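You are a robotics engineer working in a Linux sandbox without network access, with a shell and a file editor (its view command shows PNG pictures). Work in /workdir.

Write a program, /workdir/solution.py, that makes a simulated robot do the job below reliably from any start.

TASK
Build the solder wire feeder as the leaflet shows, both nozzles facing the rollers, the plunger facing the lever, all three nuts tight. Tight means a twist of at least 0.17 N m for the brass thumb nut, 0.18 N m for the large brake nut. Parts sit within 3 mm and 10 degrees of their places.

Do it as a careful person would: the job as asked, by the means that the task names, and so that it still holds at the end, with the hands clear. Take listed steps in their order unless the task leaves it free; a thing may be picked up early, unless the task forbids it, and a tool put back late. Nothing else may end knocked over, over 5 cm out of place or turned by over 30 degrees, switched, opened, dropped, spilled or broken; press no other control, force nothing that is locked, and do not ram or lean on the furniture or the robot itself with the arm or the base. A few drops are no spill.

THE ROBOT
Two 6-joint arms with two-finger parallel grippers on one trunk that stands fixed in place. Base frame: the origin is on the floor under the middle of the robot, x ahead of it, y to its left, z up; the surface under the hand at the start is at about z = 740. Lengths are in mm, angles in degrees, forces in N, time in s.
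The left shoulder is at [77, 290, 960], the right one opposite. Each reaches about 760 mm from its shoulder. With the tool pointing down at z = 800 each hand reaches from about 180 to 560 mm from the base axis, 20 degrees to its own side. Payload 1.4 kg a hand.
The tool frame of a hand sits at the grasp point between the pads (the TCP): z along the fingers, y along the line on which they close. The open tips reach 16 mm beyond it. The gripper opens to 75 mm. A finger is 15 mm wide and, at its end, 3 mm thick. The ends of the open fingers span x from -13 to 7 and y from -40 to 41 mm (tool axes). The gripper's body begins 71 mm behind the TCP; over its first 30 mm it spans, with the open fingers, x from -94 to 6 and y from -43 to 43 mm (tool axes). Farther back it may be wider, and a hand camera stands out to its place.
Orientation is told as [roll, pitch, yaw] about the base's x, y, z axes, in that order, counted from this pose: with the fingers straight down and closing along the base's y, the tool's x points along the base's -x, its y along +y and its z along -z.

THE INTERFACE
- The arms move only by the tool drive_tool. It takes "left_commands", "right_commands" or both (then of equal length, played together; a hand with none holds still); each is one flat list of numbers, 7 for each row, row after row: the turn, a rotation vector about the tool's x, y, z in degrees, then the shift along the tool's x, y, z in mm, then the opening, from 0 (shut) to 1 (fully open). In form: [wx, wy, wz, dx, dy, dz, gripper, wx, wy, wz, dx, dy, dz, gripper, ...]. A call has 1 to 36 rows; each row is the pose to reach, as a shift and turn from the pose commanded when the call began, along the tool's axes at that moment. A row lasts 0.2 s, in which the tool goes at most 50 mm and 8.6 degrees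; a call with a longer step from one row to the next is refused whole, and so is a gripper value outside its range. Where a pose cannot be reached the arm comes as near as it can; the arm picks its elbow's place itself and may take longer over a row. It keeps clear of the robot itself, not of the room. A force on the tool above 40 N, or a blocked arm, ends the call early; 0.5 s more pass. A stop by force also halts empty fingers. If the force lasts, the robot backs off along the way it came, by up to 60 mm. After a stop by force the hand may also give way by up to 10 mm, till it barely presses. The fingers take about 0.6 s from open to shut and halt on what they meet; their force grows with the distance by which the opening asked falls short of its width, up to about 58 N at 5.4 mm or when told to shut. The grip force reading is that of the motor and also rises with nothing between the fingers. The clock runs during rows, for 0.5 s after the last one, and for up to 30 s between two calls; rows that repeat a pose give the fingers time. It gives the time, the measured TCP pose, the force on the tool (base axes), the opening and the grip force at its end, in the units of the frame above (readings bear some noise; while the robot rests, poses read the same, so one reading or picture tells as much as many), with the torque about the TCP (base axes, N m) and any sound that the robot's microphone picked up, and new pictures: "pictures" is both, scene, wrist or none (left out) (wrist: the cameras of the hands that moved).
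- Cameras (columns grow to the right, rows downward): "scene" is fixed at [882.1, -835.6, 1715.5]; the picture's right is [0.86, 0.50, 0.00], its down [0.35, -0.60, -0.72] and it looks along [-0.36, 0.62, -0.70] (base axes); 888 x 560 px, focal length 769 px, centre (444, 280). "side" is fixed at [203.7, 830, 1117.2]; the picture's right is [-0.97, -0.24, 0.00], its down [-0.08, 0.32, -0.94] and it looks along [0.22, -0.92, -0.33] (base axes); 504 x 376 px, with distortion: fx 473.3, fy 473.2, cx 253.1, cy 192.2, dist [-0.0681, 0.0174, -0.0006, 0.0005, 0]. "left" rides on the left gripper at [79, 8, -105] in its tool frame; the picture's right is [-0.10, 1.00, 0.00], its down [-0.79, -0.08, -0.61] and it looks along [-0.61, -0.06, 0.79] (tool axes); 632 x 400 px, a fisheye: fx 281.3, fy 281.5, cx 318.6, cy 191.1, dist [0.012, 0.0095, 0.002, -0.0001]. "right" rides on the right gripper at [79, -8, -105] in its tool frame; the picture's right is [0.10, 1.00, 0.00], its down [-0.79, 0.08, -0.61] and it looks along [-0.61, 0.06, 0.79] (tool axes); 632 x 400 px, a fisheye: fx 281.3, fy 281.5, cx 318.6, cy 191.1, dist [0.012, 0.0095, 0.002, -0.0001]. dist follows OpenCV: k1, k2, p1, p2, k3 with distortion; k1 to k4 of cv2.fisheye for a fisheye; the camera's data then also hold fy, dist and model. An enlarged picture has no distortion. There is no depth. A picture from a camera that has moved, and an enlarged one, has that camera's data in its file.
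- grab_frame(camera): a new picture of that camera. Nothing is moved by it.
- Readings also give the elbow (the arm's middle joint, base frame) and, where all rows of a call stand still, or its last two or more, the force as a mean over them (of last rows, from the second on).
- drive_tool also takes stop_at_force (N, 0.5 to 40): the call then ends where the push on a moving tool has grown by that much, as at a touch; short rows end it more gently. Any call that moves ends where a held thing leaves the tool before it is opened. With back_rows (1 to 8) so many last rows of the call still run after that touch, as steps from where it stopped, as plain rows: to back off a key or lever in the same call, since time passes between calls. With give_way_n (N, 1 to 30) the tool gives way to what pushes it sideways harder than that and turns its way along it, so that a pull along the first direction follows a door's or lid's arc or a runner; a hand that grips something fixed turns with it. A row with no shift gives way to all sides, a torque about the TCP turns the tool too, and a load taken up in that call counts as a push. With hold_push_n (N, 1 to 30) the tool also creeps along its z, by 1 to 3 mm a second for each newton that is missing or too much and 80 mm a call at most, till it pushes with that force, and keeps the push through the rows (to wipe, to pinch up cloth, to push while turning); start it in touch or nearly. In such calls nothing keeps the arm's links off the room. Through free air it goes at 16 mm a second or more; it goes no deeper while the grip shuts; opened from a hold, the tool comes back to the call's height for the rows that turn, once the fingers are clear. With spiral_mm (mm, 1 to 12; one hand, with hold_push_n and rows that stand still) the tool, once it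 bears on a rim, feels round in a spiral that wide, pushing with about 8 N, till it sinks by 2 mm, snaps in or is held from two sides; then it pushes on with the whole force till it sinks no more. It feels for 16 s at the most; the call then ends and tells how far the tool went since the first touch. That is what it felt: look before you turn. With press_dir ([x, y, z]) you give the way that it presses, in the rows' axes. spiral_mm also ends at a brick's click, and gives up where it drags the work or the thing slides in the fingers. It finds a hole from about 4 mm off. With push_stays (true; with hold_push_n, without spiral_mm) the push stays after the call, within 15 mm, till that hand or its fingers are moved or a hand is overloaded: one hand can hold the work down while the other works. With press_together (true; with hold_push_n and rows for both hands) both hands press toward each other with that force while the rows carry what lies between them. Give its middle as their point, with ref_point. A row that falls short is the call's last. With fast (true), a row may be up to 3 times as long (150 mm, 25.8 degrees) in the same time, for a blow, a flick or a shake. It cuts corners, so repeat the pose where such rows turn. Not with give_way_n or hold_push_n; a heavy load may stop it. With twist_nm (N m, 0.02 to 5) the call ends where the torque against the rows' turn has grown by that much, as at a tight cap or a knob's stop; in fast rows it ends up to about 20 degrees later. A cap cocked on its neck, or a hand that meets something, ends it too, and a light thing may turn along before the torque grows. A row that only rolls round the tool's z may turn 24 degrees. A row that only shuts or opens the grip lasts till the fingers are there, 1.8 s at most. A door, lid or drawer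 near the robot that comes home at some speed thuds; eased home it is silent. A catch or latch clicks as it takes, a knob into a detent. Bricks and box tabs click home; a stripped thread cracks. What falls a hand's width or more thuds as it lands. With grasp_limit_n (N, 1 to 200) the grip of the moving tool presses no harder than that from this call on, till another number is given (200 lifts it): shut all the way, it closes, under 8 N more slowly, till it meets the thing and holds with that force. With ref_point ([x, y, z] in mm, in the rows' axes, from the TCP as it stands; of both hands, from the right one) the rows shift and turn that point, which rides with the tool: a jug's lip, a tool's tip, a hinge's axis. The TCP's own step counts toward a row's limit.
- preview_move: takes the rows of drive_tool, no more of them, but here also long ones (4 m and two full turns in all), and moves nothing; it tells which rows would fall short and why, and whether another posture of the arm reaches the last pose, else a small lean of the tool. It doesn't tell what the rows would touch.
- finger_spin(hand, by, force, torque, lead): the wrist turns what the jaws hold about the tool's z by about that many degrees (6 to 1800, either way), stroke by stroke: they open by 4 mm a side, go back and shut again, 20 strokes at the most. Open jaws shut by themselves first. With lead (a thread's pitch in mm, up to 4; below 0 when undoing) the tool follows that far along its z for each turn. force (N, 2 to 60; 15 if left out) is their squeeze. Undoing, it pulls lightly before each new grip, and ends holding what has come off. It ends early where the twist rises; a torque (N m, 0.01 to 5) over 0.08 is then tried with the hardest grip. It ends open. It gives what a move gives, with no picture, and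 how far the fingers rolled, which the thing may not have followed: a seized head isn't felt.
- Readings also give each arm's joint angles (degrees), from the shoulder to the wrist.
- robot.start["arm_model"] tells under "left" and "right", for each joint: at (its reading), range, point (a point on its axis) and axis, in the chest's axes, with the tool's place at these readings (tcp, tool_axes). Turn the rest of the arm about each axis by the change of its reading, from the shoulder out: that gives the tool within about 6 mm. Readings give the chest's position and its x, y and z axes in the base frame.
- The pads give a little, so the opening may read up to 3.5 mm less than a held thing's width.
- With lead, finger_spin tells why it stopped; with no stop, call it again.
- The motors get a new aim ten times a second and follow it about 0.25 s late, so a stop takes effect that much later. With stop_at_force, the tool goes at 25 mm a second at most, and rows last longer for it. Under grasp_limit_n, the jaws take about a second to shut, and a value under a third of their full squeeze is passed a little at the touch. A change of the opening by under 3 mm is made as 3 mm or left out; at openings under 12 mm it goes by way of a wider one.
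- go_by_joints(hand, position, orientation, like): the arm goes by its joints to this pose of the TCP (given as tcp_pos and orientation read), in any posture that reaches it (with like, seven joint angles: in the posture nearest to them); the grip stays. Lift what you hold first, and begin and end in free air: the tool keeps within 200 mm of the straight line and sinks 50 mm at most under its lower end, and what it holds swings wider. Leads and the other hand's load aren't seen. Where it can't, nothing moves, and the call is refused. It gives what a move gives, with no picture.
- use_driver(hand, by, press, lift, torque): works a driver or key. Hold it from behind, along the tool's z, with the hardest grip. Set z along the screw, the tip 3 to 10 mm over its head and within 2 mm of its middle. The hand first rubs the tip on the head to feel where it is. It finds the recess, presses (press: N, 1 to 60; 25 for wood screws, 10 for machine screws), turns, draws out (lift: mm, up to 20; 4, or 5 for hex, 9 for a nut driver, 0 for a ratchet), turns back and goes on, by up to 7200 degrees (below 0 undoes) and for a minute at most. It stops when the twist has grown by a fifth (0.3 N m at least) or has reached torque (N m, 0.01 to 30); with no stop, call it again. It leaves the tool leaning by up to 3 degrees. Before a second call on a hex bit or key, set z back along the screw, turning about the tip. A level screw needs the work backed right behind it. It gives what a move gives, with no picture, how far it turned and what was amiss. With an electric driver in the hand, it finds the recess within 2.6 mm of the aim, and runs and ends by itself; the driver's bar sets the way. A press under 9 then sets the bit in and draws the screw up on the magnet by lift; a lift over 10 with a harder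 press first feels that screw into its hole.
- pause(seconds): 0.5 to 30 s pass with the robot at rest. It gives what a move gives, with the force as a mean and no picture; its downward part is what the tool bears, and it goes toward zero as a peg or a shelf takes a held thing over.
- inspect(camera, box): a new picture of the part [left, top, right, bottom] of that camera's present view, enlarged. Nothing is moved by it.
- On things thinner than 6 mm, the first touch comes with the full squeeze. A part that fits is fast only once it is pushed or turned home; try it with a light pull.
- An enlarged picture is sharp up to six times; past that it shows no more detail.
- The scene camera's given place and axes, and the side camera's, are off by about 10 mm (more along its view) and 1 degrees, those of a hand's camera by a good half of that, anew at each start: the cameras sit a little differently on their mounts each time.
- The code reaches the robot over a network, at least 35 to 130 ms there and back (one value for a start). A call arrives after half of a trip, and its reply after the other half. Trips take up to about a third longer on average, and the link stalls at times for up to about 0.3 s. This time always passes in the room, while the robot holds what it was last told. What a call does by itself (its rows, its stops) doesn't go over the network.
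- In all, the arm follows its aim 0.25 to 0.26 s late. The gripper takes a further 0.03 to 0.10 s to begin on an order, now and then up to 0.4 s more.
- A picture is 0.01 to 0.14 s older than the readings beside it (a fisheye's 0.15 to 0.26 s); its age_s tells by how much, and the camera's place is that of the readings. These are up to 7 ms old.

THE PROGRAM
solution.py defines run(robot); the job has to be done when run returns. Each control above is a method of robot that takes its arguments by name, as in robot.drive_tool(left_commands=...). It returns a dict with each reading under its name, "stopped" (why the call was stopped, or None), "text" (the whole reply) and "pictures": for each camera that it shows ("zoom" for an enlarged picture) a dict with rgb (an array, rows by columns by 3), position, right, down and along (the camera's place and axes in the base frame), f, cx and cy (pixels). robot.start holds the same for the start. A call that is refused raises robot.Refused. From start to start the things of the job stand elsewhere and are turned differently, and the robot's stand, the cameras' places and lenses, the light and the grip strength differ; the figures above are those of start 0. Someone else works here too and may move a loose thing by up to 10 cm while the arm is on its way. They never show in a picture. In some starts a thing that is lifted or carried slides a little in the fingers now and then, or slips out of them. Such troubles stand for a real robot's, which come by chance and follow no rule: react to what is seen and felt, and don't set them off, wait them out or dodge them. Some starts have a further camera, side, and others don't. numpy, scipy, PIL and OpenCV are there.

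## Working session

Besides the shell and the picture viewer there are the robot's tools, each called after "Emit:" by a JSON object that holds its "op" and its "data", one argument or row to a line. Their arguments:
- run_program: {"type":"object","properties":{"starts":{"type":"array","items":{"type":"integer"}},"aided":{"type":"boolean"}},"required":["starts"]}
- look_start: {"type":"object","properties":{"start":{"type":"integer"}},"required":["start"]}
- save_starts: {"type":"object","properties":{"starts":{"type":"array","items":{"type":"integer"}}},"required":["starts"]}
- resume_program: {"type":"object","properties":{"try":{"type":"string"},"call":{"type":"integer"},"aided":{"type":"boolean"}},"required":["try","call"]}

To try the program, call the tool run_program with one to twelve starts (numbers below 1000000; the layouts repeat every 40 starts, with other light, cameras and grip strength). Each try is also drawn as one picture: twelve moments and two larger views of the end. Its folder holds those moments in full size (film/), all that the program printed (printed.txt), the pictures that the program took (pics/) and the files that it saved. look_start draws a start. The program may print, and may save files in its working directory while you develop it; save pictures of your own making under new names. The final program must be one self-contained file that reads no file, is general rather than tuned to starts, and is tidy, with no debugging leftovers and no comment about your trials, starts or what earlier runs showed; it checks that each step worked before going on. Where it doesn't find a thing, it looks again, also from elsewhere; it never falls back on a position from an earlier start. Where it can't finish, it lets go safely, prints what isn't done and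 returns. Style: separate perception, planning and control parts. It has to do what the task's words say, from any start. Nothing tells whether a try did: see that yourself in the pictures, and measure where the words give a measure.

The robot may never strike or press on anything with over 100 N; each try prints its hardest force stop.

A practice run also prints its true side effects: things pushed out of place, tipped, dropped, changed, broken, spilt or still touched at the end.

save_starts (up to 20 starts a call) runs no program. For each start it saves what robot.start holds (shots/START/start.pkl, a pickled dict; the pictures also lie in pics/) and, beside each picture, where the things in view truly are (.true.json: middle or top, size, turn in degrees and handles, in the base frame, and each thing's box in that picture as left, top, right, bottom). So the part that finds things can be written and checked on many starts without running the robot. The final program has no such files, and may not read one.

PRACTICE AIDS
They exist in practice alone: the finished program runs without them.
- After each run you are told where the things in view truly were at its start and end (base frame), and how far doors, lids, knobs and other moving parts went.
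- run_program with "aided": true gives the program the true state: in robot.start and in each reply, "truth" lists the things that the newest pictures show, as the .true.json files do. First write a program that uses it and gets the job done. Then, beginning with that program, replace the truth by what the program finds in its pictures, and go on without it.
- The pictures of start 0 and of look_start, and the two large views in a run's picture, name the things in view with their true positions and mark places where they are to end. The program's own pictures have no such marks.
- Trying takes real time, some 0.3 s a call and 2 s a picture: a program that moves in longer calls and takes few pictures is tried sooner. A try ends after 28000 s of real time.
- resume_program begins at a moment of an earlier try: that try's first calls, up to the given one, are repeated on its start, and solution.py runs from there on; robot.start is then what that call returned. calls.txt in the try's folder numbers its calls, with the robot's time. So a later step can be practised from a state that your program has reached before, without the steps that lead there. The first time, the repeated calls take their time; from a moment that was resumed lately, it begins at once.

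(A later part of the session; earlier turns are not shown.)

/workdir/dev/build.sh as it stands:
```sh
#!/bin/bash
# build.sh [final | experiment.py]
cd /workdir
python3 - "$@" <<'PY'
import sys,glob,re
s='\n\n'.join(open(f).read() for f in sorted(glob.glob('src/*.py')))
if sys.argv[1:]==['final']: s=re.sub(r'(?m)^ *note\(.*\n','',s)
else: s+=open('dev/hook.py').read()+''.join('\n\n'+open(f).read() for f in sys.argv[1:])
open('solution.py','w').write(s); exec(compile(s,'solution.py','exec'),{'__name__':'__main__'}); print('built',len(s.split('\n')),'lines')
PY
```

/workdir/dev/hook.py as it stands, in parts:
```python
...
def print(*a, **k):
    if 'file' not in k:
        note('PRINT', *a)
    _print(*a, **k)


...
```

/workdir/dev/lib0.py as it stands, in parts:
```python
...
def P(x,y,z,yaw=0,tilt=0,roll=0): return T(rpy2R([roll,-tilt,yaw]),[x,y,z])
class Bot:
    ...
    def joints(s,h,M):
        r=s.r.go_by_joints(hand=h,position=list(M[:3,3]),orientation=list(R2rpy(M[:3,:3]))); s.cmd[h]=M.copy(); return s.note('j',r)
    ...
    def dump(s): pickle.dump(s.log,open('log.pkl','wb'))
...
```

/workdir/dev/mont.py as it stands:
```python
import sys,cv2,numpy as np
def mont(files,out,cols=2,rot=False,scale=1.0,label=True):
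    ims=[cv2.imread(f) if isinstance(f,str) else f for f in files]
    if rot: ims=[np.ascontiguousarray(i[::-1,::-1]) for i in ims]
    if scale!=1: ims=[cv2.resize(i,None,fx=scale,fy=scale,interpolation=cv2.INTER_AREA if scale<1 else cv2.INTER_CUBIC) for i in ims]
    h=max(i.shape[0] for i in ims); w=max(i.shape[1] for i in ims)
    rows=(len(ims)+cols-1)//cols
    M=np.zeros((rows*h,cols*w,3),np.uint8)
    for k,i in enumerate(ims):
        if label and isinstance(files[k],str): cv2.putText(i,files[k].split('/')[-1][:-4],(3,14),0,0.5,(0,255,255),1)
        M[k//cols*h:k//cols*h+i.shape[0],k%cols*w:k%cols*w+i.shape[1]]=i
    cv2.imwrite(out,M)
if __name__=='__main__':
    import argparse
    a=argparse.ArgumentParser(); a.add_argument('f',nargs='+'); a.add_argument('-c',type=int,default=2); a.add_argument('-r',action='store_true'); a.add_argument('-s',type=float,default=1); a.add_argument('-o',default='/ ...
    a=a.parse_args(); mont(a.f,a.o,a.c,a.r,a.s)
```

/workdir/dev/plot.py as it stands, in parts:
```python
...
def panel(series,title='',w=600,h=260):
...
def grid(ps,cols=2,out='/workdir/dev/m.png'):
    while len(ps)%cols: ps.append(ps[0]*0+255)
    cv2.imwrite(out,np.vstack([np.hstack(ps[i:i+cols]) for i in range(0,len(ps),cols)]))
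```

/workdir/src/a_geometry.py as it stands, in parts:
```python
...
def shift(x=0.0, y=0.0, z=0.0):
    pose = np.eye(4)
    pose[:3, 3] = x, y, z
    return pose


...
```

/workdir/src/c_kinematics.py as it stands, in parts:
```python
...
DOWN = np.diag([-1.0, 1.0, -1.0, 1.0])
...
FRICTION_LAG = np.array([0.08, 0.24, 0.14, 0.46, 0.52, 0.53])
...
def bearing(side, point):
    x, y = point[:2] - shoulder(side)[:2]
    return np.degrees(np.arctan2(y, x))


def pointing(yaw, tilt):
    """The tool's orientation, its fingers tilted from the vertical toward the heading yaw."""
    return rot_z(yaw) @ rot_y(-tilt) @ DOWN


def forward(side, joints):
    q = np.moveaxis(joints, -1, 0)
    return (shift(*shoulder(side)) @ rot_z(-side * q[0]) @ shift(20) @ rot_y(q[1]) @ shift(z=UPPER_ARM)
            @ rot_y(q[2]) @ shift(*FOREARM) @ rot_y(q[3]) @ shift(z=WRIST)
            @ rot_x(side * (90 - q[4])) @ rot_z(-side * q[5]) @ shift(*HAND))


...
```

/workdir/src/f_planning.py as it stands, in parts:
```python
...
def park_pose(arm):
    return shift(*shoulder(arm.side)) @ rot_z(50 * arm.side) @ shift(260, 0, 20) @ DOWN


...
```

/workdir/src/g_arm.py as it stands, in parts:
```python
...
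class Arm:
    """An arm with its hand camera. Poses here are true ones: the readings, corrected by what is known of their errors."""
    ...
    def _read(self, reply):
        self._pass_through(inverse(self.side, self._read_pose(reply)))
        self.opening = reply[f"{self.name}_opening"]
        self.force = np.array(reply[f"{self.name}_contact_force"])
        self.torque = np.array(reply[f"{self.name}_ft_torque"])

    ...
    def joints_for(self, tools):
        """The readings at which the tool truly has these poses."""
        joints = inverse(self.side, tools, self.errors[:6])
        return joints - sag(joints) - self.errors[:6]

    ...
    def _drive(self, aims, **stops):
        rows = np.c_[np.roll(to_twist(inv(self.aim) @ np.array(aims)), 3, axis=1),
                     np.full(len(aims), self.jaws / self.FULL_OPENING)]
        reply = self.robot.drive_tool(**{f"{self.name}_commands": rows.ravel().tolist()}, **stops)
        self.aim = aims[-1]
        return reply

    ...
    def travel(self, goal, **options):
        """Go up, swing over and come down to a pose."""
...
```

```bash
cd /workdir; grep -v "fit#" runs/014_start0/log.txt | cut -c1-170 | sed -n 1,150p; ls runs/011_start0 runs/014_start0; head -c 1500 runs/014_start0/calls.txt
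```

```text
[66 91s 176r] ===== step 0 drive roller checkpoint 66
[66 91s 176r] leg right w28 tilt10 tip[0. 0. 3.] final=True cost2.01 to[336.  13. 782.] q[  8.  20. 135.  12.  91.  15.]->[49. 41. 90. 37. 87. -4.]
[69 101s 187r] pick 0 [ 3.76 -3.17 29.03  0.15 -0.36  0.66]
[71 104s 192r] pick 1 [ 0.62  1.39 -0.85 -0.12 -0.15 -0.17]
[73 106s 195r] pick 2 [ 0.16  1.55 -0.35 -0.08  0.03 -0.19]
[75 108s 198r] pick 3 [ 0.91  1.32 -0.02 -0.06  0.1  -0.18]
[77 109s 201r] pick 4 [-1.37  0.12 -0.19 -0.06 -0.16  0.17]
[79 113s 205r] closed 26.60 [-2.5  0.1  0. ]
[81 115s 209r] grasp [ 0.07 -0.06 -0.11 -0.02  0.09  0.06]
[84 120s 221r] align 0 [-3.38  0.07  5.74 -0.33 -0.02 -0.08]
[87 122s 227r] align 1 [ 1.23 -2.25 -1.13 -0.68  0.17 -0.12]
[90 125s 234r] align 2 [-0.22 -0.9  -1.55 -0.5   0.08  0.11]
[93 127s 241r] align 3 [-0.31 -0.61 -1.08 -0.06 -0.    0.12]
[96 129s 247r] align 4 [ 1.49  0.05  0.39  0.12 -0.06 -0.09]
[99 131s 253r] align 5 [-1.53 -2.01 -0.42 -0.41  0.13  0.12]
[102 133s 259r] align 6 [ 1.97  2.44  2.24  0.29 -0.13 -0.14]
[104 139s 266r] down None [-0.26 -0.28 -0.57 -0.22  0.06  0.02] [-3.  -3.3  4.7]
[109 144s 275r] seated [ 0.26  0.36 -0.3   0.14 -0.03 -0.13]
[109 144s 275r] ===== step 1 pinch lever checkpoint 109
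[109 144s 275r] leg right w6 tilt20 tip[ 0.  0. 12.] final=True cost2.62 to[326. -14. 774.] q[  3.  31. 116.  10.  86.  -4.]->[ 46.  28. 112.  19.  80. -21.]
[111 150s 282r] pick 0 [11.15 -1.42 29.6  -0.08  0.02  0.07]
[113 153s 286r] pick 1 [-0.28  0.68 -0.61 -0.02 -0.11 -0.1 ]
[114 155s 289r] closed 4.40 [-2.9 -0.4  2.1]
[116 157s 293r] grasp [ 0.12 -0.06  1.02  0.98  0.08 -0.02]
[119 162s 305r] align 0 [-2.46 -1.91  7.03 -0.49  0.23 -0.1 ]
[122 165s 312r] align 1 [ 0.37 -2.57 -1.07 -0.44  0.21 -0.49]
[125 167s 319r] align 2 [-0.11 -0.82  0.38  0.06  0.01 -0.29]
[128 169s 326r] align 3 [-0.   -1.43  0.17 -0.03 -0.11  0.18]
[131 171s 333r] align 4 [-0.71 -1.89  0.32 -0.14  0.1  -0.06]
[134 174s 339r] align 5 [ 0.01 -0.11  0.61  0.02  0.05 -0.06]
[135 176s 342r]   TEXT drive_tool stopped in row 5 (right hand): the force on the tool changed by as much as was asked; the commanded pose now lies on the row's line, as 
[135 176s 342r] down stopped in row 5 (right hand): the force on the tool changed by as much as was asked; the commanded pose now lies on the row's line, as far along as 
[138 177s 348r] align 0 [ 1.83 -0.3   3.24 -0.29 -0.51  0.11]
[141 180s 354r] align 1 [ 0.11 -0.85 -2.19 -0.36 -0.21  0.31]
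[144 182s 360r] align 2 [ 2.34  1.34  0.61 -0.09 -0.19 -0.15]
[147 184s 366r] align 3 [ 0.03  0.14 -1.16 -0.23 -0.12  0.09]
[148 188s 370r] down None [-0.15 -0.58 -1.18 -0.6   0.    0.08] [1.6 0.9 7.5]
[153 193s 379r] seated [ 0.28 -0.26 -0.13 -0.86  0.09  0.04]
[153 193s 379r] ===== step 2 spring block checkpoint 153
[153 193s 379r] leg right w22 tilt10 tip[ 0.  0. 11.] final=True cost2.12 to[353. -47. 774.] q[-13.  43.  94.  31.  84. -20.]->[ 42.  34. 100.  34.  83. -26.]
[155 199s 385r] pick 0 [10.41  0.77 29.05 -0.49  0.23  0.23]
[157 202s 390r] pick 1 [ 2.14 -0.3   2.36 -0.27  0.22  0.21]
[159 204s 393r] pick 2 [ 1.69  0.46  2.01 -0.24  0.22  0.21]
[161 206s 396r] pick 3 [-1.38 -0.33  3.09 -0.18  0.11 -0.18]
[163 207s 399r] pick 4 [ 3.43  0.74  0.45 -0.16  0.19  0.08]
[165 211s 403r] closed 21.10 [5. 0. 1.]
[167 213s 406r] grasp [-0.03  1.85  0.07 -0.47 -0.25  0.1 ]
[170 219s 416r] align 0 [ 1.1  -3.6   6.09 -0.01  0.55  0.17]
[173 221s 422r] align 1 [-1.17 -0.18 -1.89  0.19  0.26 -0.18]
[176 223s 427r] align 2 [-0.02  0.9  -1.08  0.4  -0.06 -0.18]
[179 225s 433r] align 3 [-0.93 -0.8  -0.3  -0.01  0.1   0.24]
[182 228s 438r] align 4 [-0.81 -0.74 -0.22 -0.03  0.11  0.09]
[185 230s 443r] align 5 [ 0.19 -1.14  0.63 -0.    0.05 -0.12]
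[188 232s 448r] align 6 [-0.41 -2.11  1.08 -0.17  0.15  0.05]
[190 236s 452r]   TEXT drive_tool stopped in row 6 (right hand): the force on the tool changed by as much as was asked; the commanded pose now lies on the row's line, as 
[190 236s 452r] down stopped in row 6 (right hand): the force on the tool changed by as much as was asked; the commanded pose now lies on the row's line, as far along as 
[193 237s 458r] align 0 [ 0.29  0.32  1.31  0.21 -0.04 -0.03]
[194 240s 460r]   TEXT drive_tool stopped in row 6 (right hand): the force on the tool changed by as much as was asked; the commanded pose now lies on the row's line, as 
[194 240s 460r] down stopped in row 6 (right hand): the force on the tool changed by as much as was asked; the commanded pose now lies on the row's line, as far along as 
[197 241s 466r] align 0 [-1.69 -2.71  2.55 -0.37  0.23 -0.09]
[200 244s 472r] align 1 [-0.91 -1.23 -2.91 -0.21  0.14 -0.09]
[203 246s 477r] align 2 [-0.75 -0.88 -3.05 -0.15  0.1  -0.09]
[206 248s 483r] align 3 [-2.09 -3.54 -1.31 -0.54  0.3  -0.11]
[209 251s 490r] align 4 [-0.84 -1.09 -1.98 -0.16  0.09 -0.11]
[212 253s 496r] align 5 [-1.1  -1.78 -0.99 -0.19  0.12 -0.1 ]
[215 255s 502r] align 6 [-0.19 -0.23 -1.8   0.01  0.01 -0.08]
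[217 259s 507r]   TEXT drive_tool stopped in row 5 (right hand): the force on the tool changed by as much as was asked; the commanded pose now lies on the row's line, as 
[217 259s 507r] down stopped in row 5 (right hand): the force on the tool changed by as much as was asked; the commanded pose now lies on the row's line, as far along as 
[220 260s 513r] align 0 [-0.01 -0.23  2.06  0.17 -0.07 -0.04]
[223 262s 520r] align 1 [-0.69 -1.62  1.47 -0.2   0.12 -0.04]
[226 265s 526r] align 2 [-0.2  -0.67 -2.11  0.03  0.01 -0.06]
[229 267s 532r] align 3 [ 0.67  1.06 -2.11  0.36 -0.18 -0.06]
[232 269s 538r] align 4 [-0.4  -0.92 -0.71  0.07 -0.01 -0.02]
[235 271s 545r] align 5 [-0.44 -0.89 -0.78  0.07 -0.01 -0.01]
[238 273s 551r] align 6 [-0.42 -0.76 -0.67  0.04 -0.   -0.03]
[240 278s 555r] down None [ 0.1   0.32 -1.55  0.29 -0.12 -0.03] [ 0.  -0.1  5.6]
[245 283s 564r] seated [-0.27 -0.54 -1.19  0.28  0.05 -0.03]
[245 283s 564r] ===== step 3 pinch roller checkpoint 245
[245 283s 564r] leg right w27 tilt10 tip[0. 0. 3.] final=True cost2.01 to[323. -15. 782.] q[ -4.  21. 134.  12.  87.  -4.]->[ 48.  35. 100.  33.  86. -10.]
[247 289s 569r] pick 0 [ 7.65 -3.32 26.83 -0.05  0.1   0.02]
[249 292s 574r] pick 1 [-0.05 -2.   -1.95  0.04 -0.24 -0.28]
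[251 293s 579r] pick 2 [-0.47 -1.71 -1.74  0.19 -0.12 -0.07]
[253 295s 583r] pick 3 [-0.14 -0.15 -1.5  -0.21 -0.07 -0.07]
[255 297s 586r] pick 4 [-0.49 -0.46 -1.28 -0.18 -0.05  0.13]
[257 301s 590r] closed 25.50 [-0.3 -0.6 -0.1]
[259 303s 594r] grasp [-0.9  -0.22  0.97 -0.32  0.49 -0.19]
[262 308s 604r] align 0 [0.5  3.66 6.84 0.22 0.24 0.  ]
[265 311s 611r] align 1 [ 0.09 -1.62 -2.97  0.19  0.38 -0.  ]
[268 313s 617r] align 2 [ 0.76  0.57 -2.53 -0.17  0.28  0.  ]
[271 315s 623r] align 3 [ 1.03  0.51 -2.09 -0.15  0.21  0.  ]
[274 318s 629r] align 4 [ 0.35  0.31 -1.3  -0.03  0.14  0.  ]
[275 321s 632r]   TEXT drive_tool stopped in row 12 (right hand): the force on the tool changed by as much as was asked; the commanded pose now lies on the row's line, as
[275 321s 632r] down stopped in row 12 (right hand): the force on the tool changed by as much as was asked; the commanded pose now lies on the row's line, as far along as
[280 327s 640r] seated [-0.29 -0.92 -0.14  0.2   0.    0.29]
[280 327s 640r] ===== step 4 wire guide checkpoint 280
[280 327s 640r] leg right w12 tilt0 tip[ 0.  0. 15.] final=True cost2.65 to[361. -14. 774.] q[ -3.  37. 105.  36.  88. -11.]->[  49.   37.   97.   44.   88. -108.]
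[282 333s 645r] pick 0 [-0.59  0.59 25.19 -0.08 -0.44  0.54]
[284 336s 648r] pick 1 [-0.5   0.94 -0.44  0.   -0.25 -0.34]
[285 338s 651r] closed 10.70 [-0.9 -0.3  1.6]
[287 340s 654r] grasp [ 0.61 -0.32  1.1  -0.43 -0.12  0.22]
[291 349s 668r] align 0 [ 1.86 -1.68  8.69 -0.   -0.62 -0.17]
[294 351s 674r] align 1 [ 0.17  0.37 -0.83  0.31 -0.02  0.03]
[295 354s 677r]   TEXT drive_tool stopped in row 5 (right hand): the force on the tool changed by as much as was asked; the commanded pose now lies on the row's line, as 
[295 354s 677r] down stopped in row 5 (right hand): the force on the tool changed by as much as was asked; the commanded pose now lies on the row's line, as far along as 
[300 359s 685r] seated [ 0.22  0.46 -0.73  0.32 -0.89 -0.06]
[300 359s 685r] ===== step 5 wire guide checkpoint 300
[300 359s 685r] leg right w12 tilt10 tip[ 0.  0. 16.] final=True cost2.31 to[298.  12. 774.] q[  7.  27. 120.  20.  88.  -0.]->[51. 35. 98. 41. 97. 73.]
[303 368s 695r] pick 0 [ 3.58 -1.92 26.52  0.44 -0.37  0.93]
[305 371s 699r] pick 1 [-0.56  0.95  0.99  0.09 -0.07 -0.32]
[307 373s 702r] pick 2 [ 1.69  0.36 -0.02 -0.21  0.12 -0.32]
[309 374s 705r] pick 3 [1.96 0.06 0.49 0.09 0.27 0.06]
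[311 376s 708r] pick 4 [-1.21  0.1   1.85  0.09 -0.57  0.09]
[313 380s 711r] closed 10.70 [-1.7 -0.5  1.1]
[315 382s 715r] grasp [ 1.49 -0.47  0.46 -0.75 -0.38 -0.17]
[318 387s 726r] align 0 [-3.1   0.79 12.61 -0.17  0.37  0.46]
[321 390s 733r] align 1 [ 3.98 -0.43  2.62 -0.09  0.17 -0.51]
[324 392s 740r] align 2 [ 1.67 -0.43  1.32 -0.16  0.04 -0.1 ]
[327 394s 745r] align 3 [ 0.99  0.13  1.41 -0.09  0.02 -0.18]
[330 396s 750r] align 4 [ 0.8  -0.25  1.36 -0.11  0.02 -0.16]
[333 398s 756r] align 5 [ 0.43 -0.37  0.82 -0.14  0.08 -0.12]
[334 402s 759r] down None [-0.09 -0.43  1.34 -0.16  0.09 -0.05] [ 0.2 -0.7  1.1]
[339 407s 767r] seated [ 0.68 -0.33 -0.41 -0.45 -0.72 -0.32]
[339 407s 767r] ===== step 6 spacer sleeve checkpoint 339
[339 407s 767r] leg right w15 tilt10 tip[ 0.  0. 12.] final=True cost2.00 to[395.  -7. 774.] q[-24.  26. 124.  18.  87.  -2.]->[41. 46. 79. 42. 88.  3.]
[341 413s 772r] pick 0 [ 7.24  2.29 33.07 -0.19 -0.24 -0.32]
[343 417s 776r] pick 1 [-1.39 -1.98  0.09  0.01 -0.37 -0.02]
[345 418s 778r] pick 2 [-1.07 -0.37  0.86  0.12 -0.1   0.04]
[347 420s 782r] pick 3 [ 1.91  0.03  0.35 -0.    0.    0.04]
[349 422s 784r] pick 4 [-0.87  0.6   0.63 -0.02 -0.09 -0.1 ]
[350 424s 787r] closed 13.70 [-0.5  1.3  0.1]
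[352 426s 791r] grasp [ 0.97 -0.22 -0.04 -0.01  0.17  0.1 ]
[355 432s 804r] align 0 [-0.23  1.46  8.75 -0.07  0.07 -0.  ]
[358 434s 810r] align 1 [-0.17 -3.18  1.78 -0.03  0.22 -0.  ]
[361 437s 816r] align 2 [-0.2  -1.04  0.75  0.03  0.15  0.  ]
[364 439s 822r] align 3 [-0.03 -0.94  0.79  0.02  0.1   0.  ]
[367 441s 828r] align 4 [ 0.02 -0.94  0.88  0.02  0.07  0.  ]
[370 443s 834r] align 5 [ 0.02 -0.91  1.02  0.01  0.04  0.  ]
[373 445s 840r] align 6 [-1.28 -0.96 -0.33 -0.01  0.26 -0.  ]
[375 452s 853r] down None [-0.82 -0.78  0.64  0.01  0.13 -0.1 ] [-0.3 -1.4  2.1]
[380 458s 862r] seated [-0.43  0.42  0.22  0.    0.    0.41]
[380 458s 862r] ===== step 7 spacer sleeve checkpoint 380
[380 458s 862r] leg right w15 tilt10 tip[ 0.  0. 12.] final=True cost2.00 to[261.   7. 774.] q[-16.  22. 129.  16.  89.   4.]->[ 57.  31. 106.  30.  88.  -1.]
[382 464s 869r] pick 0 [ 8.25  0.21 33.25  0.1  -0.41 -0.02]
[384 467s 873r] pick 1 [-0.36 -0.99  2.61 -0.02 -0.33  0.28]
[386 469s 876r] pick 2 [-1.84  0.    1.42 -0.05 -0.33  0.08]
[388 470s 879r] pick 3 [ 3.46 -0.41  1.86 -0.02  0.18  0.06]
[390 472s 882r] pick 4 [-0.47  0.57  1.14 -0.08 -0.28 -0.08]
[392 476s 885r] closed 13.70 [ 0.8 -0.7 -0.4]
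[394 478s 889r] grasp [ 1.77 -0.26  0.2  -0.04 -0.06  0.03]
[397 484s 901r] align 0 [-2.28  1.57  9.62  0.41  0.31  0.  ]
runs/011_start0:
calls.txt
film
film.png
log.pkl
pics
printed.txt
s000.png
s001.png
s002.png
s003.png
s004.png
s005.png
s006.png
s007.png
s008.png
s009.png
s010.png
s011.png
s012.png
s013.png
s014.png
s015.png
s016.png
s017.png
s018.png
s019.png
s020.png
s021.png
s022.png
s023.png
s024.png
s025.png
s026.png
s027.png
s028.png
s029.png
s030.png
s031.png
s032.png
s033.png
s034.png
s035.png
s036.png
s037.png
s038.png
s039.png
s040.png
s041.png
s042.png
s043.png
s044.png
s045.png
s046.png
s047.png
s048.png
s049.png
s050.png
s051.png
s052.png
s053.png
s054.png
s055.png
s056.png
s057.png
s058.png
s059.png
s060.png
s061.png
s062.png
s063.png
s064.png
solution.py

runs/014_start0:
calls.txt
ck109.pkl
ck153.pkl
ck245.pkl
ck280.pkl
ck300.pkl
ck339.pkl
ck380.pkl
ck422.pkl
ck444.pkl
ck66.pkl
film
film.png
fits
log.txt
pics
printed.txt
solution.py
1 3.4 s drive_tool
2 6.4 s drive_tool
3 6.5 s inspect
4 6.9 s inspect
5 9.1 s inspect
6 13.4 s drive_tool
7 13.5 s inspect
8 19.6 s drive_tool
9 19.7 s inspect
10 23.4 s drive_tool
11 23.4 s inspect
12 26.3 s drive_tool
13 26.4 s inspect
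14 27.8 s inspect
15 30.3 s drive_tool
16 30.4 s inspect
17 31.2 s inspect
18 32.5 s inspect
19 34.7 s inspect
20 35.1 s inspect
21 35.5 s inspect
22 36.5 s inspect
23 36.9 s inspect
24 37.3 s inspect
25 37.6 s inspect
26 38.0 s inspect
27 38.4 s inspect
28 40.2 s inspect
29 40.6 s inspect
30 41.0 s inspect
31 41.9 s inspect
32 42.3 s inspect
33 42.8 s inspect
34 43.5 s inspect
35 43.8 s inspect
36 44.4 s inspect
37 45.0 s inspect
38 45.8 s inspect
39 47.1 s inspect
40 50.6 s drive_tool
41 55.6 s drive_tool
42 55.7 s inspect
43 56.0 s inspect
44 60.6 s drive_tool
45 60.7 s inspect
46 66.7 s drive_tool
47 66.8 s inspect
48 70.5 s drive_tool
49 70.6 s inspect
50 73.4 s drive_tool
51 73.5 s inspect
52 74.6 s inspect
53 76.9 s drive_tool
54 77.0 s inspect
55 78.4 s inspect
56 79.0 s inspect
57 79.5 s inspect
58 80.5 s inspect
59 81.2 s inspect
60 81.5 s inspect
61 82.2 s inspect
62 82.5 s inspect
63 85.2 s drive_tool
64 90.8 s drive_tool
65 90.9 s inspect
66 91.4 s inspect
67 96.9 s drive_tool
68 101.1 s drive_tool
69 101.2 s inspect
70 104.0 s drive_tool
71 104.1 s inspect
72 105.8 s drive_tool
73 105.9 s inspect
74 107.5 s drive_tool
75 107.6 s inspect
76 109.2 s drive_tool
77 109.3 s inspect
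78 110.9 s drive_tool
79 112.9 s drive_tool
80 114.9
```

```bash
cd /workdir; cat > dev/x1.py <<'EOF'
def experiment(robot):
    arms=[Arm(robot,'left'),Arm(robot,'right')]
    arms[0].travel(park_pose(arms[0]),rest=0)
    a=arms[1]; out=[]
    rng=np.random.default_rng(1)
    for p,tilt in (((350,0,880),10),((480,20,880),25)):
        p=np.array(p,float)
        goal=shift(*p)@pointing(bearing(a.side,p),tilt)
        a.travel(goal)
        q0=a.joints_for(goal)
        def go(tag,qs):
            r=a._drive(list(forward(a.side,np.array(qs)))); a._read(r)
            out.append((tag,np.array(qs),a.joints.copy(),a.force.copy(),r['t']))
        for hold in (1,2):
            for f in (0.7,1,1.5,2,3,4):
                for s in (1,-1):
                    w=np.repeat([-1,1]*(4//hold),hold)*s*f
                    go(('amp',hold,f,s),[q0+FRICTION_LAG*k for k in w]+[q0]*2)
        for f in (4,):
            for s in (1,-1,1,-1):
                go(('lag',f,s),[q0+FRICTION_LAG*f*s]*6)
                go(('lag2',f,s),[q0+FRICTION_LAG*f*s]*2)
        for f,n in ((2,10),(3,10),(4,16)):
            for k in range(10):
                q=a.joints_for(shift(*rng.uniform(-2,2,3))@goal)
                w=np.linspace(f,0.5,n)*(-1)**np.arange(n)
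                go(('dec',f,n),[q+FRICTION_LAG*k for k in w]+[q])
    _pickle.dump(out,open('out.pkl','wb'))
EOF
dev/build.sh dev/x1.py
```

```text
built 1491 lines
```

Emit:
{"op": "run_program", "data": {
  "starts": [0,1]
}}

```text
start 0: the program ran to its end; ended at 350 s after 127 calls; force stops 0; side effects: none; picture: runs/015_start0/film.png
truly, at the start (base frame, mm): feeder housing middle [373.0, -12.0, 787.0], turned 158.0 degrees; drive roller middle [333.0, -257.0, 751.0], turned -82.0 degrees; pinch lever middle [452.0, -276.0, 756.0], turned -82.0 degrees; pinch roller middle [341.0, -316.0, 751.0], turned -82.0 degrees; spring block middle [465.0, -390.0, 754.0], turned -82.0 degrees; wire guide middle [396.0, -253.0, 755.0], turned 8.0 degrees; wire guide middle [405.0, -322.0, 755.0], turned 8.0 degrees; spacer sleeve middle [349.0, -375.0, 757.0], turned -82.0 degrees; spacer sleeve middle [355.0, -420.0, 757.0], turned -82.0 degrees; amber roller cover middle [564.0, -52.0, 754.0], turned -94.0 degrees; brake disc middle [450.0, 274.0, 748.0], turned -81.0 degrees; small solder spool middle [538.0, 357.0, 760.0], turned -81.0 degrees; pressure collar middle [461.0, 205.0, 749.0], turned -81.0 degrees; brass thumb nut middle [551.0, 275.0, 751.0], turned 99.0 degrees; brass thumb nut middle [561.0, 216.0, 751.0], turned 99.0 degrees; large brake nut middle [439.0, 343.0, 751.0], turned 99.0 degrees
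truly, at the end (base frame, mm): feeder housing middle [373.0, -12.0, 787.0], turned 158.0 degrees; drive roller middle [333.0, -257.0, 751.0], turned -82.0 degrees; pinch lever middle [452.0, -276.0, 756.0], turned -82.0 degrees; pinch roller middle [341.0, -316.0, 751.0], turned -82.0 degrees; spring block middle [465.0, -390.0, 754.0], turned -82.0 degrees; wire guide middle [396.0, -253.0, 755.0], turned 8.0 degrees; wire guide middle [405.0, -322.0, 755.0], turned 8.0 degrees; spacer sleeve middle [349.0, -375.0, 757.0], turned -82.0 degrees; spacer sleeve middle [355.0, -420.0, 757.0], turned -82.0 degrees; amber roller cover middle [564.0, -52.0, 754.0], turned -94.0 degrees; brake disc middle [450.0, 274.0, 748.0], turned -81.0 degrees; small solder spool middle [538.0, 357.0, 760.0], turned -81.0 degrees; pressure collar middle [461.0, 205.0, 749.0], turned -81.0 degrees; brass thumb nut middle [551.0, 275.0, 751.0], turned 99.0 degrees; brass thumb nut middle [561.0, 216.0, 751.0], turned 99.0 degrees; large brake nut middle [439.0, 343.0, 751.0], turned 99.0 degrees

start 1: the program ran to its end; ended at 353 s after 127 calls; force stops 0; side effects: none; picture: runs/015_start1/film.png
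truly, at the start (base frame, mm): feeder housing middle [343.0, 85.0, 787.0], turned 169.0 degrees; drive roller middle [410.0, -190.0, 751.0], turned -60.0 degrees; pinch lever middle [528.0, -162.0, 756.0], turned -60.0 degrees; pinch roller middle [440.0, -242.0, 751.0], turned -60.0 degrees; spring block middle [584.0, -263.0, 754.0], turned -60.0 degrees; wire guide middle [468.0, -163.0, 755.0], turned 30.0 degrees; wire guide middle [502.0, -223.0, 755.0], turned 30.0 degrees; spacer sleeve middle [470.0, -294.0, 757.0], turned -60.0 degrees; spacer sleeve middle [493.0, -333.0, 757.0], turned -60.0 degrees; amber roller cover middle [595.0, 35.0, 754.0], turned -113.0 degrees; brake disc middle [499.0, 365.0, 748.0], turned -96.0 degrees; small solder spool middle [605.0, 423.0, 760.0], turned -96.0 degrees; pressure collar middle [491.0, 295.0, 749.0], turned -96.0 degrees; brass thumb nut middle [597.0, 340.0, 751.0], turned 84.0 degrees; brass thumb nut middle [590.0, 280.0, 751.0], turned 84.0 degrees; large brake nut middle [506.0, 435.0, 751.0], turned 84.0 degrees
truly, at the end (base frame, mm): feeder housing middle [343.0, 85.0, 787.0], turned 169.0 degrees; drive roller middle [410.0, -190.0, 751.0], turned -60.0 degrees; pinch lever middle [528.0, -162.0, 756.0], turned -60.0 degrees; pinch roller middle [440.0, -242.0, 751.0], turned -60.0 degrees; spring block middle [584.0, -263.0, 754.0], turned -60.0 degrees; wire guide middle [468.0, -163.0, 755.0], turned 30.0 degrees; wire guide middle [502.0, -223.0, 755.0], turned 30.0 degrees; spacer sleeve middle [470.0, -294.0, 757.0], turned -60.0 degrees; spacer sleeve middle [493.0, -333.0, 757.0], turned -60.0 degrees; amber roller cover middle [595.0, 35.0, 754.0], turned -113.0 degrees; brake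 disc middle [499.0, 365.0, 748.0], turned -96.0 degrees; small solder spool middle [605.0, 423.0, 760.0], turned -96.0 degrees; pressure collar middle [491.0, 295.0, 749.0], turned -96.0 degrees; brass thumb nut middle [597.0, 340.0, 751.0], turned 84.0 degrees; brass thumb nut middle [590.0, 280.0, 751.0], turned 84.0 degrees; large brake nut middle [506.0, 435.0, 751.0], turned 84.0 degrees
```

```bash
cd /workdir; cat > dev/a.py <<'EOF'
from common import *
for d in (0,1):
    out=pickle.load(open(f'/workdir/runs/015_start{d}/out.pkl','rb'))
    for half in (out[:62],out[62:]):
        print('---',d)
        for i in range(0,24,2):
            (t,qs,q,*_),(t2,qs2,q2,*_)=half[i:i+2]
            if d==0: print(t,'amp',(q-q2)/2,'mid',(q+q2)/2-qs[-1])
        for t,qs,q,F,_ in half[24:32]:
            if d==0: print(t,q-qs[-1],F)
        for k in range(3):
            E=np.array([q-qs[-1] for t,qs,q,*_ in half[32+10*k:42+10*k]]); P=np.array([forward(-1,q)[:3,3]-forward(-1,qs[-1])[:3,3] for t,qs,q,*_ in half[32+10*k:42+10*k]])
            print(half[32+10*k][0],E.mean(0),E.std(0),P.mean(0),P.std(0), half[41+10*k][4]-half[40+10*k][4])
EOF
cd dev; python3 a.py
```

```text
--- 0
('amp', 1, 0.7, 1) amp [-0.02 -0.08  0.03  0.05  0.01  0.03] mid [-0.03 -0.08 -0.2   0.06  0.21  0.07]
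('amp', 1, 1, 1) amp [ 0.01 -0.    0.26 -0.06  0.    0.01] mid [ 0.04 -0.11  0.1  -0.02  0.22  0.09]
('amp', 1, 1.5, 1) amp [ 0.02  0.   -0.31  0.25 -0.06 -0.03] mid [-0.03  0.02 -0.16  0.06  0.16  0.06]
('amp', 1, 2, 1) amp [-0.05 -0.14  0.27 -0.03  0.1   0.  ] mid [-0.04 -0.21  0.68 -0.3   0.19 -0.04]
('amp', 1, 3, 1) amp [ 0.12 -0.04  0.15  0.04  0.19  0.22] mid [ 0.01 -0.11  0.38 -0.05  0.14 -0.05]
('amp', 1, 4, 1) amp [ 0.14  0.09 -0.23  0.44  0.23  0.48] mid [-0.16 -0.02  0.46 -0.06  0.02 -0.16]
('amp', 2, 0.7, 1) amp [ 0.02  0.04 -0.19 -0.1   0.05  0.02] mid [-0.01  0.09 -0.24 -0.03 -0.16 -0.06]
('amp', 2, 1, 1) amp [-0.03  0.02 -0.08  0.06 -0.01 -0.03] mid [-0.05 -0.06  0.21 -0.07  0.08 -0.1 ]
('amp', 2, 1.5, 1) amp [ 0.06  0.13 -0.1   0.02  0.07  0.11] mid [ 0.02  0.05 -0.02 -0.21  0.15  0.02]
('amp', 2, 2, 1) amp [ 0.02 -0.08  0.28  0.16  0.21  0.32] mid [0.09 0.11 0.02 0.09 0.07 0.14]
('amp', 2, 3, 1) amp [ 0.01  0.42 -0.07  0.44  0.55  0.55] mid [-0.09  0.38 -0.3   0.1   0.01 -0.18]
('amp', 2, 4, 1) amp [0.04 0.31 0.02 0.46 0.69 0.48] mid [-0.09  0.1  -0.22  0.3  -0.02 -0.09]
('lag', 4, 1) [-0.17 -0.19 -0.18 -0.49 -0.68 -0.63] [-0.6 -0.9  1.3]
('lag2', 4, 1) [-0.18 -0.2  -0.14 -0.52 -0.68 -0.64] [ 0.2 -0.3  1.3]
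('lag', 4, -1) [-0.1   0.38 -0.25  0.95  0.47  0.29] [ 2.9  2.8 -0.6]
('lag2', 4, -1) [-0.1   0.28 -0.11  0.8   0.47  0.29] [ 1.4  1.8 -1. ]
('lag', 4, 1) [-0.08 -0.45 -0.32  0.22 -0.37 -0.54] [ 1.1 -0.7  1. ]
('lag2', 4, 1) [-0.07 -0.46 -0.28  0.19 -0.37 -0.54] [ 0.7 -0.1  1.7]
('lag', 4, -1) [-0.23  0.25 -0.24  0.98  0.4  -0.03] [ 1.2  0.7 -0.8]
('lag2', 4, -1) [-0.24  0.16 -0.12  0.85  0.39 -0.04] [ 1.3  1.9 -1.3]
('dec', 2, 10) [-0.01 -0.03  0.08 -0.04  0.12  0.02] [0.08 0.14 0.33 0.13 0.11 0.15] [ 0.16 -0.44 -0.14] [0.92 0.9  1.18] 2.8000000000000114
('dec', 3, 10) [-0.03 -0.05  0.28 -0.09  0.16 -0.04] [0.06 0.12 0.36 0.14 0.04 0.1 ] [-0.21 -1.21 -0.84] [1.29 1.2  1.03] 2.8000000000000114
('dec', 4, 16) [ 0.05 -0.07  0.3  -0.08  0.1  -0.04] [0.06 0.16 0.24 0.15 0.04 0.08] [-0.8  -0.81 -0.79] [0.72 0.7  0.9 ] 4.0
--- 0
('amp', 1, 0.7, 1) amp [ 0.01  0.02 -0.4   0.13  0.    0.01] mid [ 0.08 -0.09  0.34  0.04  0.2  -0.21]
('amp', 1, 1, 1) amp [ 0.02  0.01  0.11 -0.07 -0.01 -0.02] mid [ 0.04 -0.11  0.33 -0.13  0.11 -0.2 ]
('amp', 1, 1.5, 1) amp [-0.02 -0.02 -0.14 -0.09 -0.01 -0.02] mid [-0.01 -0.09  0.08 -0.01  0.05 -0.11]
('amp', 1, 2, 1) amp [ 0.03  0.07 -0.04  0.12  0.01  0.03] mid [ 0.02 -0.05  0.13 -0.1   0.2   0.01]
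('amp', 1, 3, 1) amp [-0.11  0.35 -0.6   0.5   0.16  0.13] mid [-0.05 -0.02  0.24  0.07  0.05 -0.1 ]
('amp', 1, 4, 1) amp [ 0.08 -0.07  0.72  0.05  0.46  0.43] mid [-0.17  0.01  0.02  0.11 -0.03 -0.16]
('amp', 2, 0.7, 1) amp [ 0.06 -0.03  0.06 -0.03  0.05  0.01] mid [-0.14  0.08 -0.29  0.15 -0.08 -0.27]
('amp', 2, 1, 1) amp [ 0.09  0.03  0.16  0.11 -0.01 -0.01] mid [-0.07  0.05  0.14  0.05  0.06 -0.08]
('amp', 2, 1.5, 1) amp [-0.02 -0.08  0.23  0.25 -0.1  -0.11] mid [-0.09  0.01  0.14 -0.01  0.01 -0.09]
('amp', 2, 2, 1) amp [ 0.01 -0.01  0.25  0.21  0.21  0.24] mid [-0.14 -0.14  0.31 -0.08  0.06 -0.09]
('amp', 2, 3, 1) amp [0.12 0.1  0.25 0.3  0.58 0.69] mid [-0.05 -0.51  0.72 -0.41 -0.01 -0.1 ]
('amp', 2, 4, 1) amp [-0.    0.17 -0.05  0.88  0.64  0.4 ] mid [-0.04 -0.39  0.99 -0.46  0.04  0.  ]
('lag', 4, 1) [-0.02 -0.31  0.17 -0.64 -0.42 -0.56] [-1.8 -1.6  0.1]
('lag2', 4, 1) [-0.01 -0.33  0.22 -0.68 -0.42 -0.56] [-0.6 -1.4  0.6]
('lag', 4, -1) [ 0.29 -0.59  1.58 -0.07  0.81  0.85] [5.5 4.6 0.1]
('lag2', 4, -1) [ 0.28 -0.61  1.61 -0.09  0.8   0.84] [ 5.4  3.7 -0.2]
('lag', 4, 1) [ 0.26 -1.16  1.86 -1.68 -0.21 -0.31] [ 0.1 -0.1  1.6]
('lag2', 4, 1) [ 0.27 -1.18  1.92 -1.71 -0.2  -0.3 ] [-0.6 -1.5  1.5]
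('lag', 4, -1) [ 0.28 -0.26  1.77 -0.48  0.56  0.57] [ 0.1 -0.6 -1.6]
('lag2', 4, -1) [ 0.27 -0.35  1.94 -0.66  0.56  0.57] [ 0.2  0.6 -1.7]
('dec', 2, 10) [-0.01  0.04  0.2  -0.03  0.07 -0.02] [0.07 0.15 0.44 0.14 0.11 0.13] [-0.47 -0.74 -1.41] [1.4  1.2  1.89] 2.7999999999999545
('dec', 3, 10) [0.02 0.07 0.16 0.   0.15 0.01] [0.07 0.14 0.38 0.15 0.07 0.06] [-0.5  -0.69 -1.47] [1.36 0.59 1.5 ] 2.7999999999999545
('dec', 4, 16) [-0.01 -0.07  0.26 -0.06  0.11 -0.1 ] [0.06 0.14 0.22 0.28 0.07 0.11] [-0.35 -0.88 -0.74] [0.98 1.1  1.66] 4.0
--- 1
('dec', 2, 10) [-0.08  0.02 -0.18  0.04  0.05  0.03] [0.05 0.12 0.25 0.11 0.16 0.16] [1.05 0.04 0.67] [0.97 0.79 0.88] 2.799999999999997
('dec', 3, 10) [-0.07  0.03 -0.03  0.08  0.13  0.07] [0.07 0.1  0.18 0.11 0.04 0.07] [ 0.45 -0.72 -0.05] [0.53 0.61 0.79] 2.8000000000000114
('dec', 4, 16) [-0.08  0.01 -0.1   0.06  0.09  0.  ] [0.07 0.16 0.29 0.12 0.06 0.1 ] [ 0.75 -0.4   0.33] [0.9  0.61 0.96] 4.0
--- 1
('dec', 2, 10) [-0.07 -0.01  0.09  0.01  0.03 -0.  ] [0.07 0.13 0.39 0.17 0.1  0.11] [ 0.09 -0.84 -0.37] [1.19 0.83 1.27] 3.0
('dec', 3, 10) [-0.03 -0.06  0.21 -0.03  0.2   0.05] [0.05 0.08 0.34 0.11 0.06 0.07] [-0.1  -1.14 -0.62] [1.12 0.99 1.53] 2.8000000000000114
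('dec', 4, 16) [-0.05  0.08  0.03  0.08  0.09 -0.01] [0.08 0.14 0.31 0.19 0.05 0.07] [ 0.01 -0.98 -0.94] [1.21 1.11 2.15] 4.0
```

```bash
cd /workdir; cat > dev/x1.py <<'EOF'
def experiment(robot):
    arms=[Arm(robot,'left'),Arm(robot,'right')]
    arms[0].travel(park_pose(arms[0]),rest=0)
    a=arms[1]; out=[]
    p=np.array((350,-40,920),float)
    goal=shift(*p)@pointing(bearing(a.side,p),10)
    a.travel(goal)
    q=a.joints_for(goal)
    step=np.array([.4,.5,-.5,.2,.2,.2])
    for mode in ('one','four','stop','joints','fast','big'):
        for s in (1,-1):
            for k in range(16):
                n=4 if mode=='four' else 1
                d=step*s*(4 if mode=='big' else 1)*((-1)**k if mode=='big' else 1)
                qs=[q+d*(i+1)/n for i in range(n)]; q=qs[-1]
                if mode=='joints':
                    T=forward(a.side,q)
                    r=robot.go_by_joints(hand='right',position=T[:3,3].tolist(),orientation=Rotation.from_matrix((T@DOWN)[:3,:3]).as_euler('xyz',True).tolist())
                    a.aim=T
                else:
                    r=a._drive(list(forward(a.side,np.array(qs+[q]*2))),**({'stop':dict(stop_at_force=30),'fast':dict(fast=True)}.get(mode,{})))
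                a._read(r); out.append((mode,s,q,a.joints.copy(),a.force.copy(),r['t']))
    _pickle.dump(out,open('out.pkl','wb'))
EOF
dev/build.sh dev/x1.py
```

```text
built 1486 lines
```

Emit:
{"op": "run_program", "data": {
  "starts": [0]
}}

```text
start 0: the program ran to its end; ended at 245 s after 194 calls; force stops 0; side effects: none; picture: runs/016_start0/film.png
truly, at the start (base frame, mm): feeder housing middle [373.0, -12.0, 787.0], turned 158.0 degrees; drive roller middle [333.0, -257.0, 751.0], turned -82.0 degrees; pinch lever middle [452.0, -276.0, 756.0], turned -82.0 degrees; pinch roller middle [341.0, -316.0, 751.0], turned -82.0 degrees; spring block middle [465.0, -390.0, 754.0], turned -82.0 degrees; wire guide middle [396.0, -253.0, 755.0], turned 8.0 degrees; wire guide middle [405.0, -322.0, 755.0], turned 8.0 degrees; spacer sleeve middle [349.0, -375.0, 757.0], turned -82.0 degrees; spacer sleeve middle [355.0, -420.0, 757.0], turned -82.0 degrees; amber roller cover middle [564.0, -52.0, 754.0], turned -94.0 degrees; brake disc middle [450.0, 274.0, 748.0], turned -81.0 degrees; small solder spool middle [538.0, 357.0, 760.0], turned -81.0 degrees; pressure collar middle [461.0, 205.0, 749.0], turned -81.0 degrees; brass thumb nut middle [551.0, 275.0, 751.0], turned 99.0 degrees; brass thumb nut middle [561.0, 216.0, 751.0], turned 99.0 degrees; large brake nut middle [439.0, 343.0, 751.0], turned 99.0 degrees
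truly, at the end (base frame, mm): feeder housing middle [373.0, -12.0, 787.0], turned 158.0 degrees; drive roller middle [333.0, -257.0, 751.0], turned -82.0 degrees; pinch lever middle [452.0, -276.0, 756.0], turned -82.0 degrees; pinch roller middle [341.0, -316.0, 751.0], turned -82.0 degrees; spring block middle [465.0, -390.0, 754.0], turned -82.0 degrees; wire guide middle [396.0, -253.0, 755.0], turned 8.0 degrees; wire guide middle [405.0, -322.0, 755.0], turned 8.0 degrees; spacer sleeve middle [349.0, -375.0, 757.0], turned -82.0 degrees; spacer sleeve middle [355.0, -420.0, 757.0], turned -82.0 degrees; amber roller cover middle [564.0, -52.0, 754.0], turned -94.0 degrees; brake disc middle [450.0, 274.0, 748.0], turned -81.0 degrees; small solder spool middle [538.0, 357.0, 760.0], turned -81.0 degrees; pressure collar middle [461.0, 205.0, 749.0], turned -81.0 degrees; brass thumb nut middle [551.0, 275.0, 751.0], turned 99.0 degrees; brass thumb nut middle [561.0, 216.0, 751.0], turned 99.0 degrees; large brake nut middle [439.0, 343.0, 751.0], turned 99.0 degrees
```

```bash
cd /workdir; cat > dev/a.py <<'EOF'
from common import *
out=pickle.load(open(f'/workdir/runs/016_start0/out.pkl','rb'))
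prev=None; rows=[]
for mode,s,c,q,F,t in out:
    way=np.sign(c-prev) if prev is not None else np.array([1,1,-1,1,1,1]); prev=c
    e=forward(-1,q+FRICTION_LAG*way); w=forward(-1,c)
    rows.append(np.r_[e[:3,3]-w[:3,3],Rotation.from_matrix(e[:3,:3]@w[:3,:3].T).as_rotvec(True),q-c,t])
rows=np.array(rows)
for k in range(6):
    r=rows[32*k:32*k+32]; print(out[32*k][0],'sd',r[:,:6].std(0),'dsd',np.diff(r[:,:6],axis=0).std(0),'dt',np.diff(r[:,-1]).mean())
import inspect; print(inspect.getsource(panel)); print(inspect.getsource(grid))
np.save('/tmp/rows.npy',rows)
EOF
cd dev; python3 a.py; grep TEXT ../runs/016_start0/log.txt | head -3
```

```text
one sd [0.75 1.05 0.79 0.29 0.15 0.31] dsd [0.72 1.08 0.7  0.28 0.17 0.24] dt 1.2193548387096775
four sd [0.71 1.76 0.99 0.44 0.16 0.35] dsd [0.98 1.18 0.88 0.32 0.16 0.24] dt 1.806451612903226
stop sd [0.67 1.25 1.03 0.36 0.13 0.32] dsd [0.8  1.17 0.79 0.29 0.15 0.26] dt 1.2032258064516133
joints sd [0.52 1.39 0.66 0.37 0.2  0.36] dsd [0.72 1.13 0.67 0.27 0.15 0.27] dt 0.8129032258064521
fast sd [0.78 1.05 0.8  0.38 0.15 0.37] dsd [0.75 1.07 0.75 0.32 0.13 0.28] dt 1.2032258064516133
big sd [1.23 1.25 0.8  0.17 0.11 0.25] dsd [1.07 1.99 0.94 0.3  0.14 0.48] dt 1.206451612903226
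def panel(series,title='',w=600,h=260):
    im=np.full((h,w,3),255,np.uint8)
    series=[(np.arange(len(s)),np.array(s,float)) if not isinstance(s,tuple) else (np.array(s[0],float),np.array(s[1],float)) for s in series]
    xs=np.concatenate([s[0] for s in series]); ys=np.concatenate([s[1] for s in series])
    x0,x1,y0,y1=np.nanmin(xs),np.nanmax(xs)+1e-9,np.nanmin(ys),np.nanmax(ys)+1e-9
    for k in range(5):
        y=y0+(y1-y0)*k/4; v=int(h-20-(h-40)*k/4); cv2.line(im,(50,v),(w,v),(220,220,220)); cv2.putText(im,f'{y:.2f}',(0,v+4),0,.4,(0,0,0))
        x=x0+(x1-x0)*k/4; cv2.putText(im,f'{x:.1f}',(int(40+(w-80)*k/4),h-4),0,.4,(0,0,0))
    for (x,y),c in zip(series,COL*3):
        ok=np.isfinite(y); p=np.c_[50+(x-x0)/(x1-x0)*(w-60),h-20-(y-y0)/(y1-y0)*(h-40)][ok].astype(np.int32)
        cv2.polylines(im,[p],False,c,1,cv2.LINE_AA)
        for a in p: cv2.circle(im,tuple(int(v) for v in a),2,c,-1)
    cv2.putText(im,title,(60,14),0,.5,(0,0,0)); return im

def grid(ps,cols=2,out='/workdir/dev/m.png'):
    while len(ps)%cols: ps.append(ps[0]*0+255)
    cv2.imwrite(out,np.vstack([np.hstack(ps[i:i+cols]) for i in range(0,len(ps),cols)]))
```

```bash
cd /workdir/dev; cat >> a.py <<'EOF'
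grid([panel([rows[:,k] for k in range(3)],'xyz',1400,260),panel([rows[:,6+k] for k in range(3)],'j012',1400,260),panel([rows[:,9+k] for k in range(3)],'j345',1400,260)],1)
EOF
python3 a.py >/dev/null; grep COL plot.py | head -1
```

```text
COL=[(200,0,0),(0,0,220),(0,150,0),(0,140,220),(160,0,160),(90,90,90)]
```

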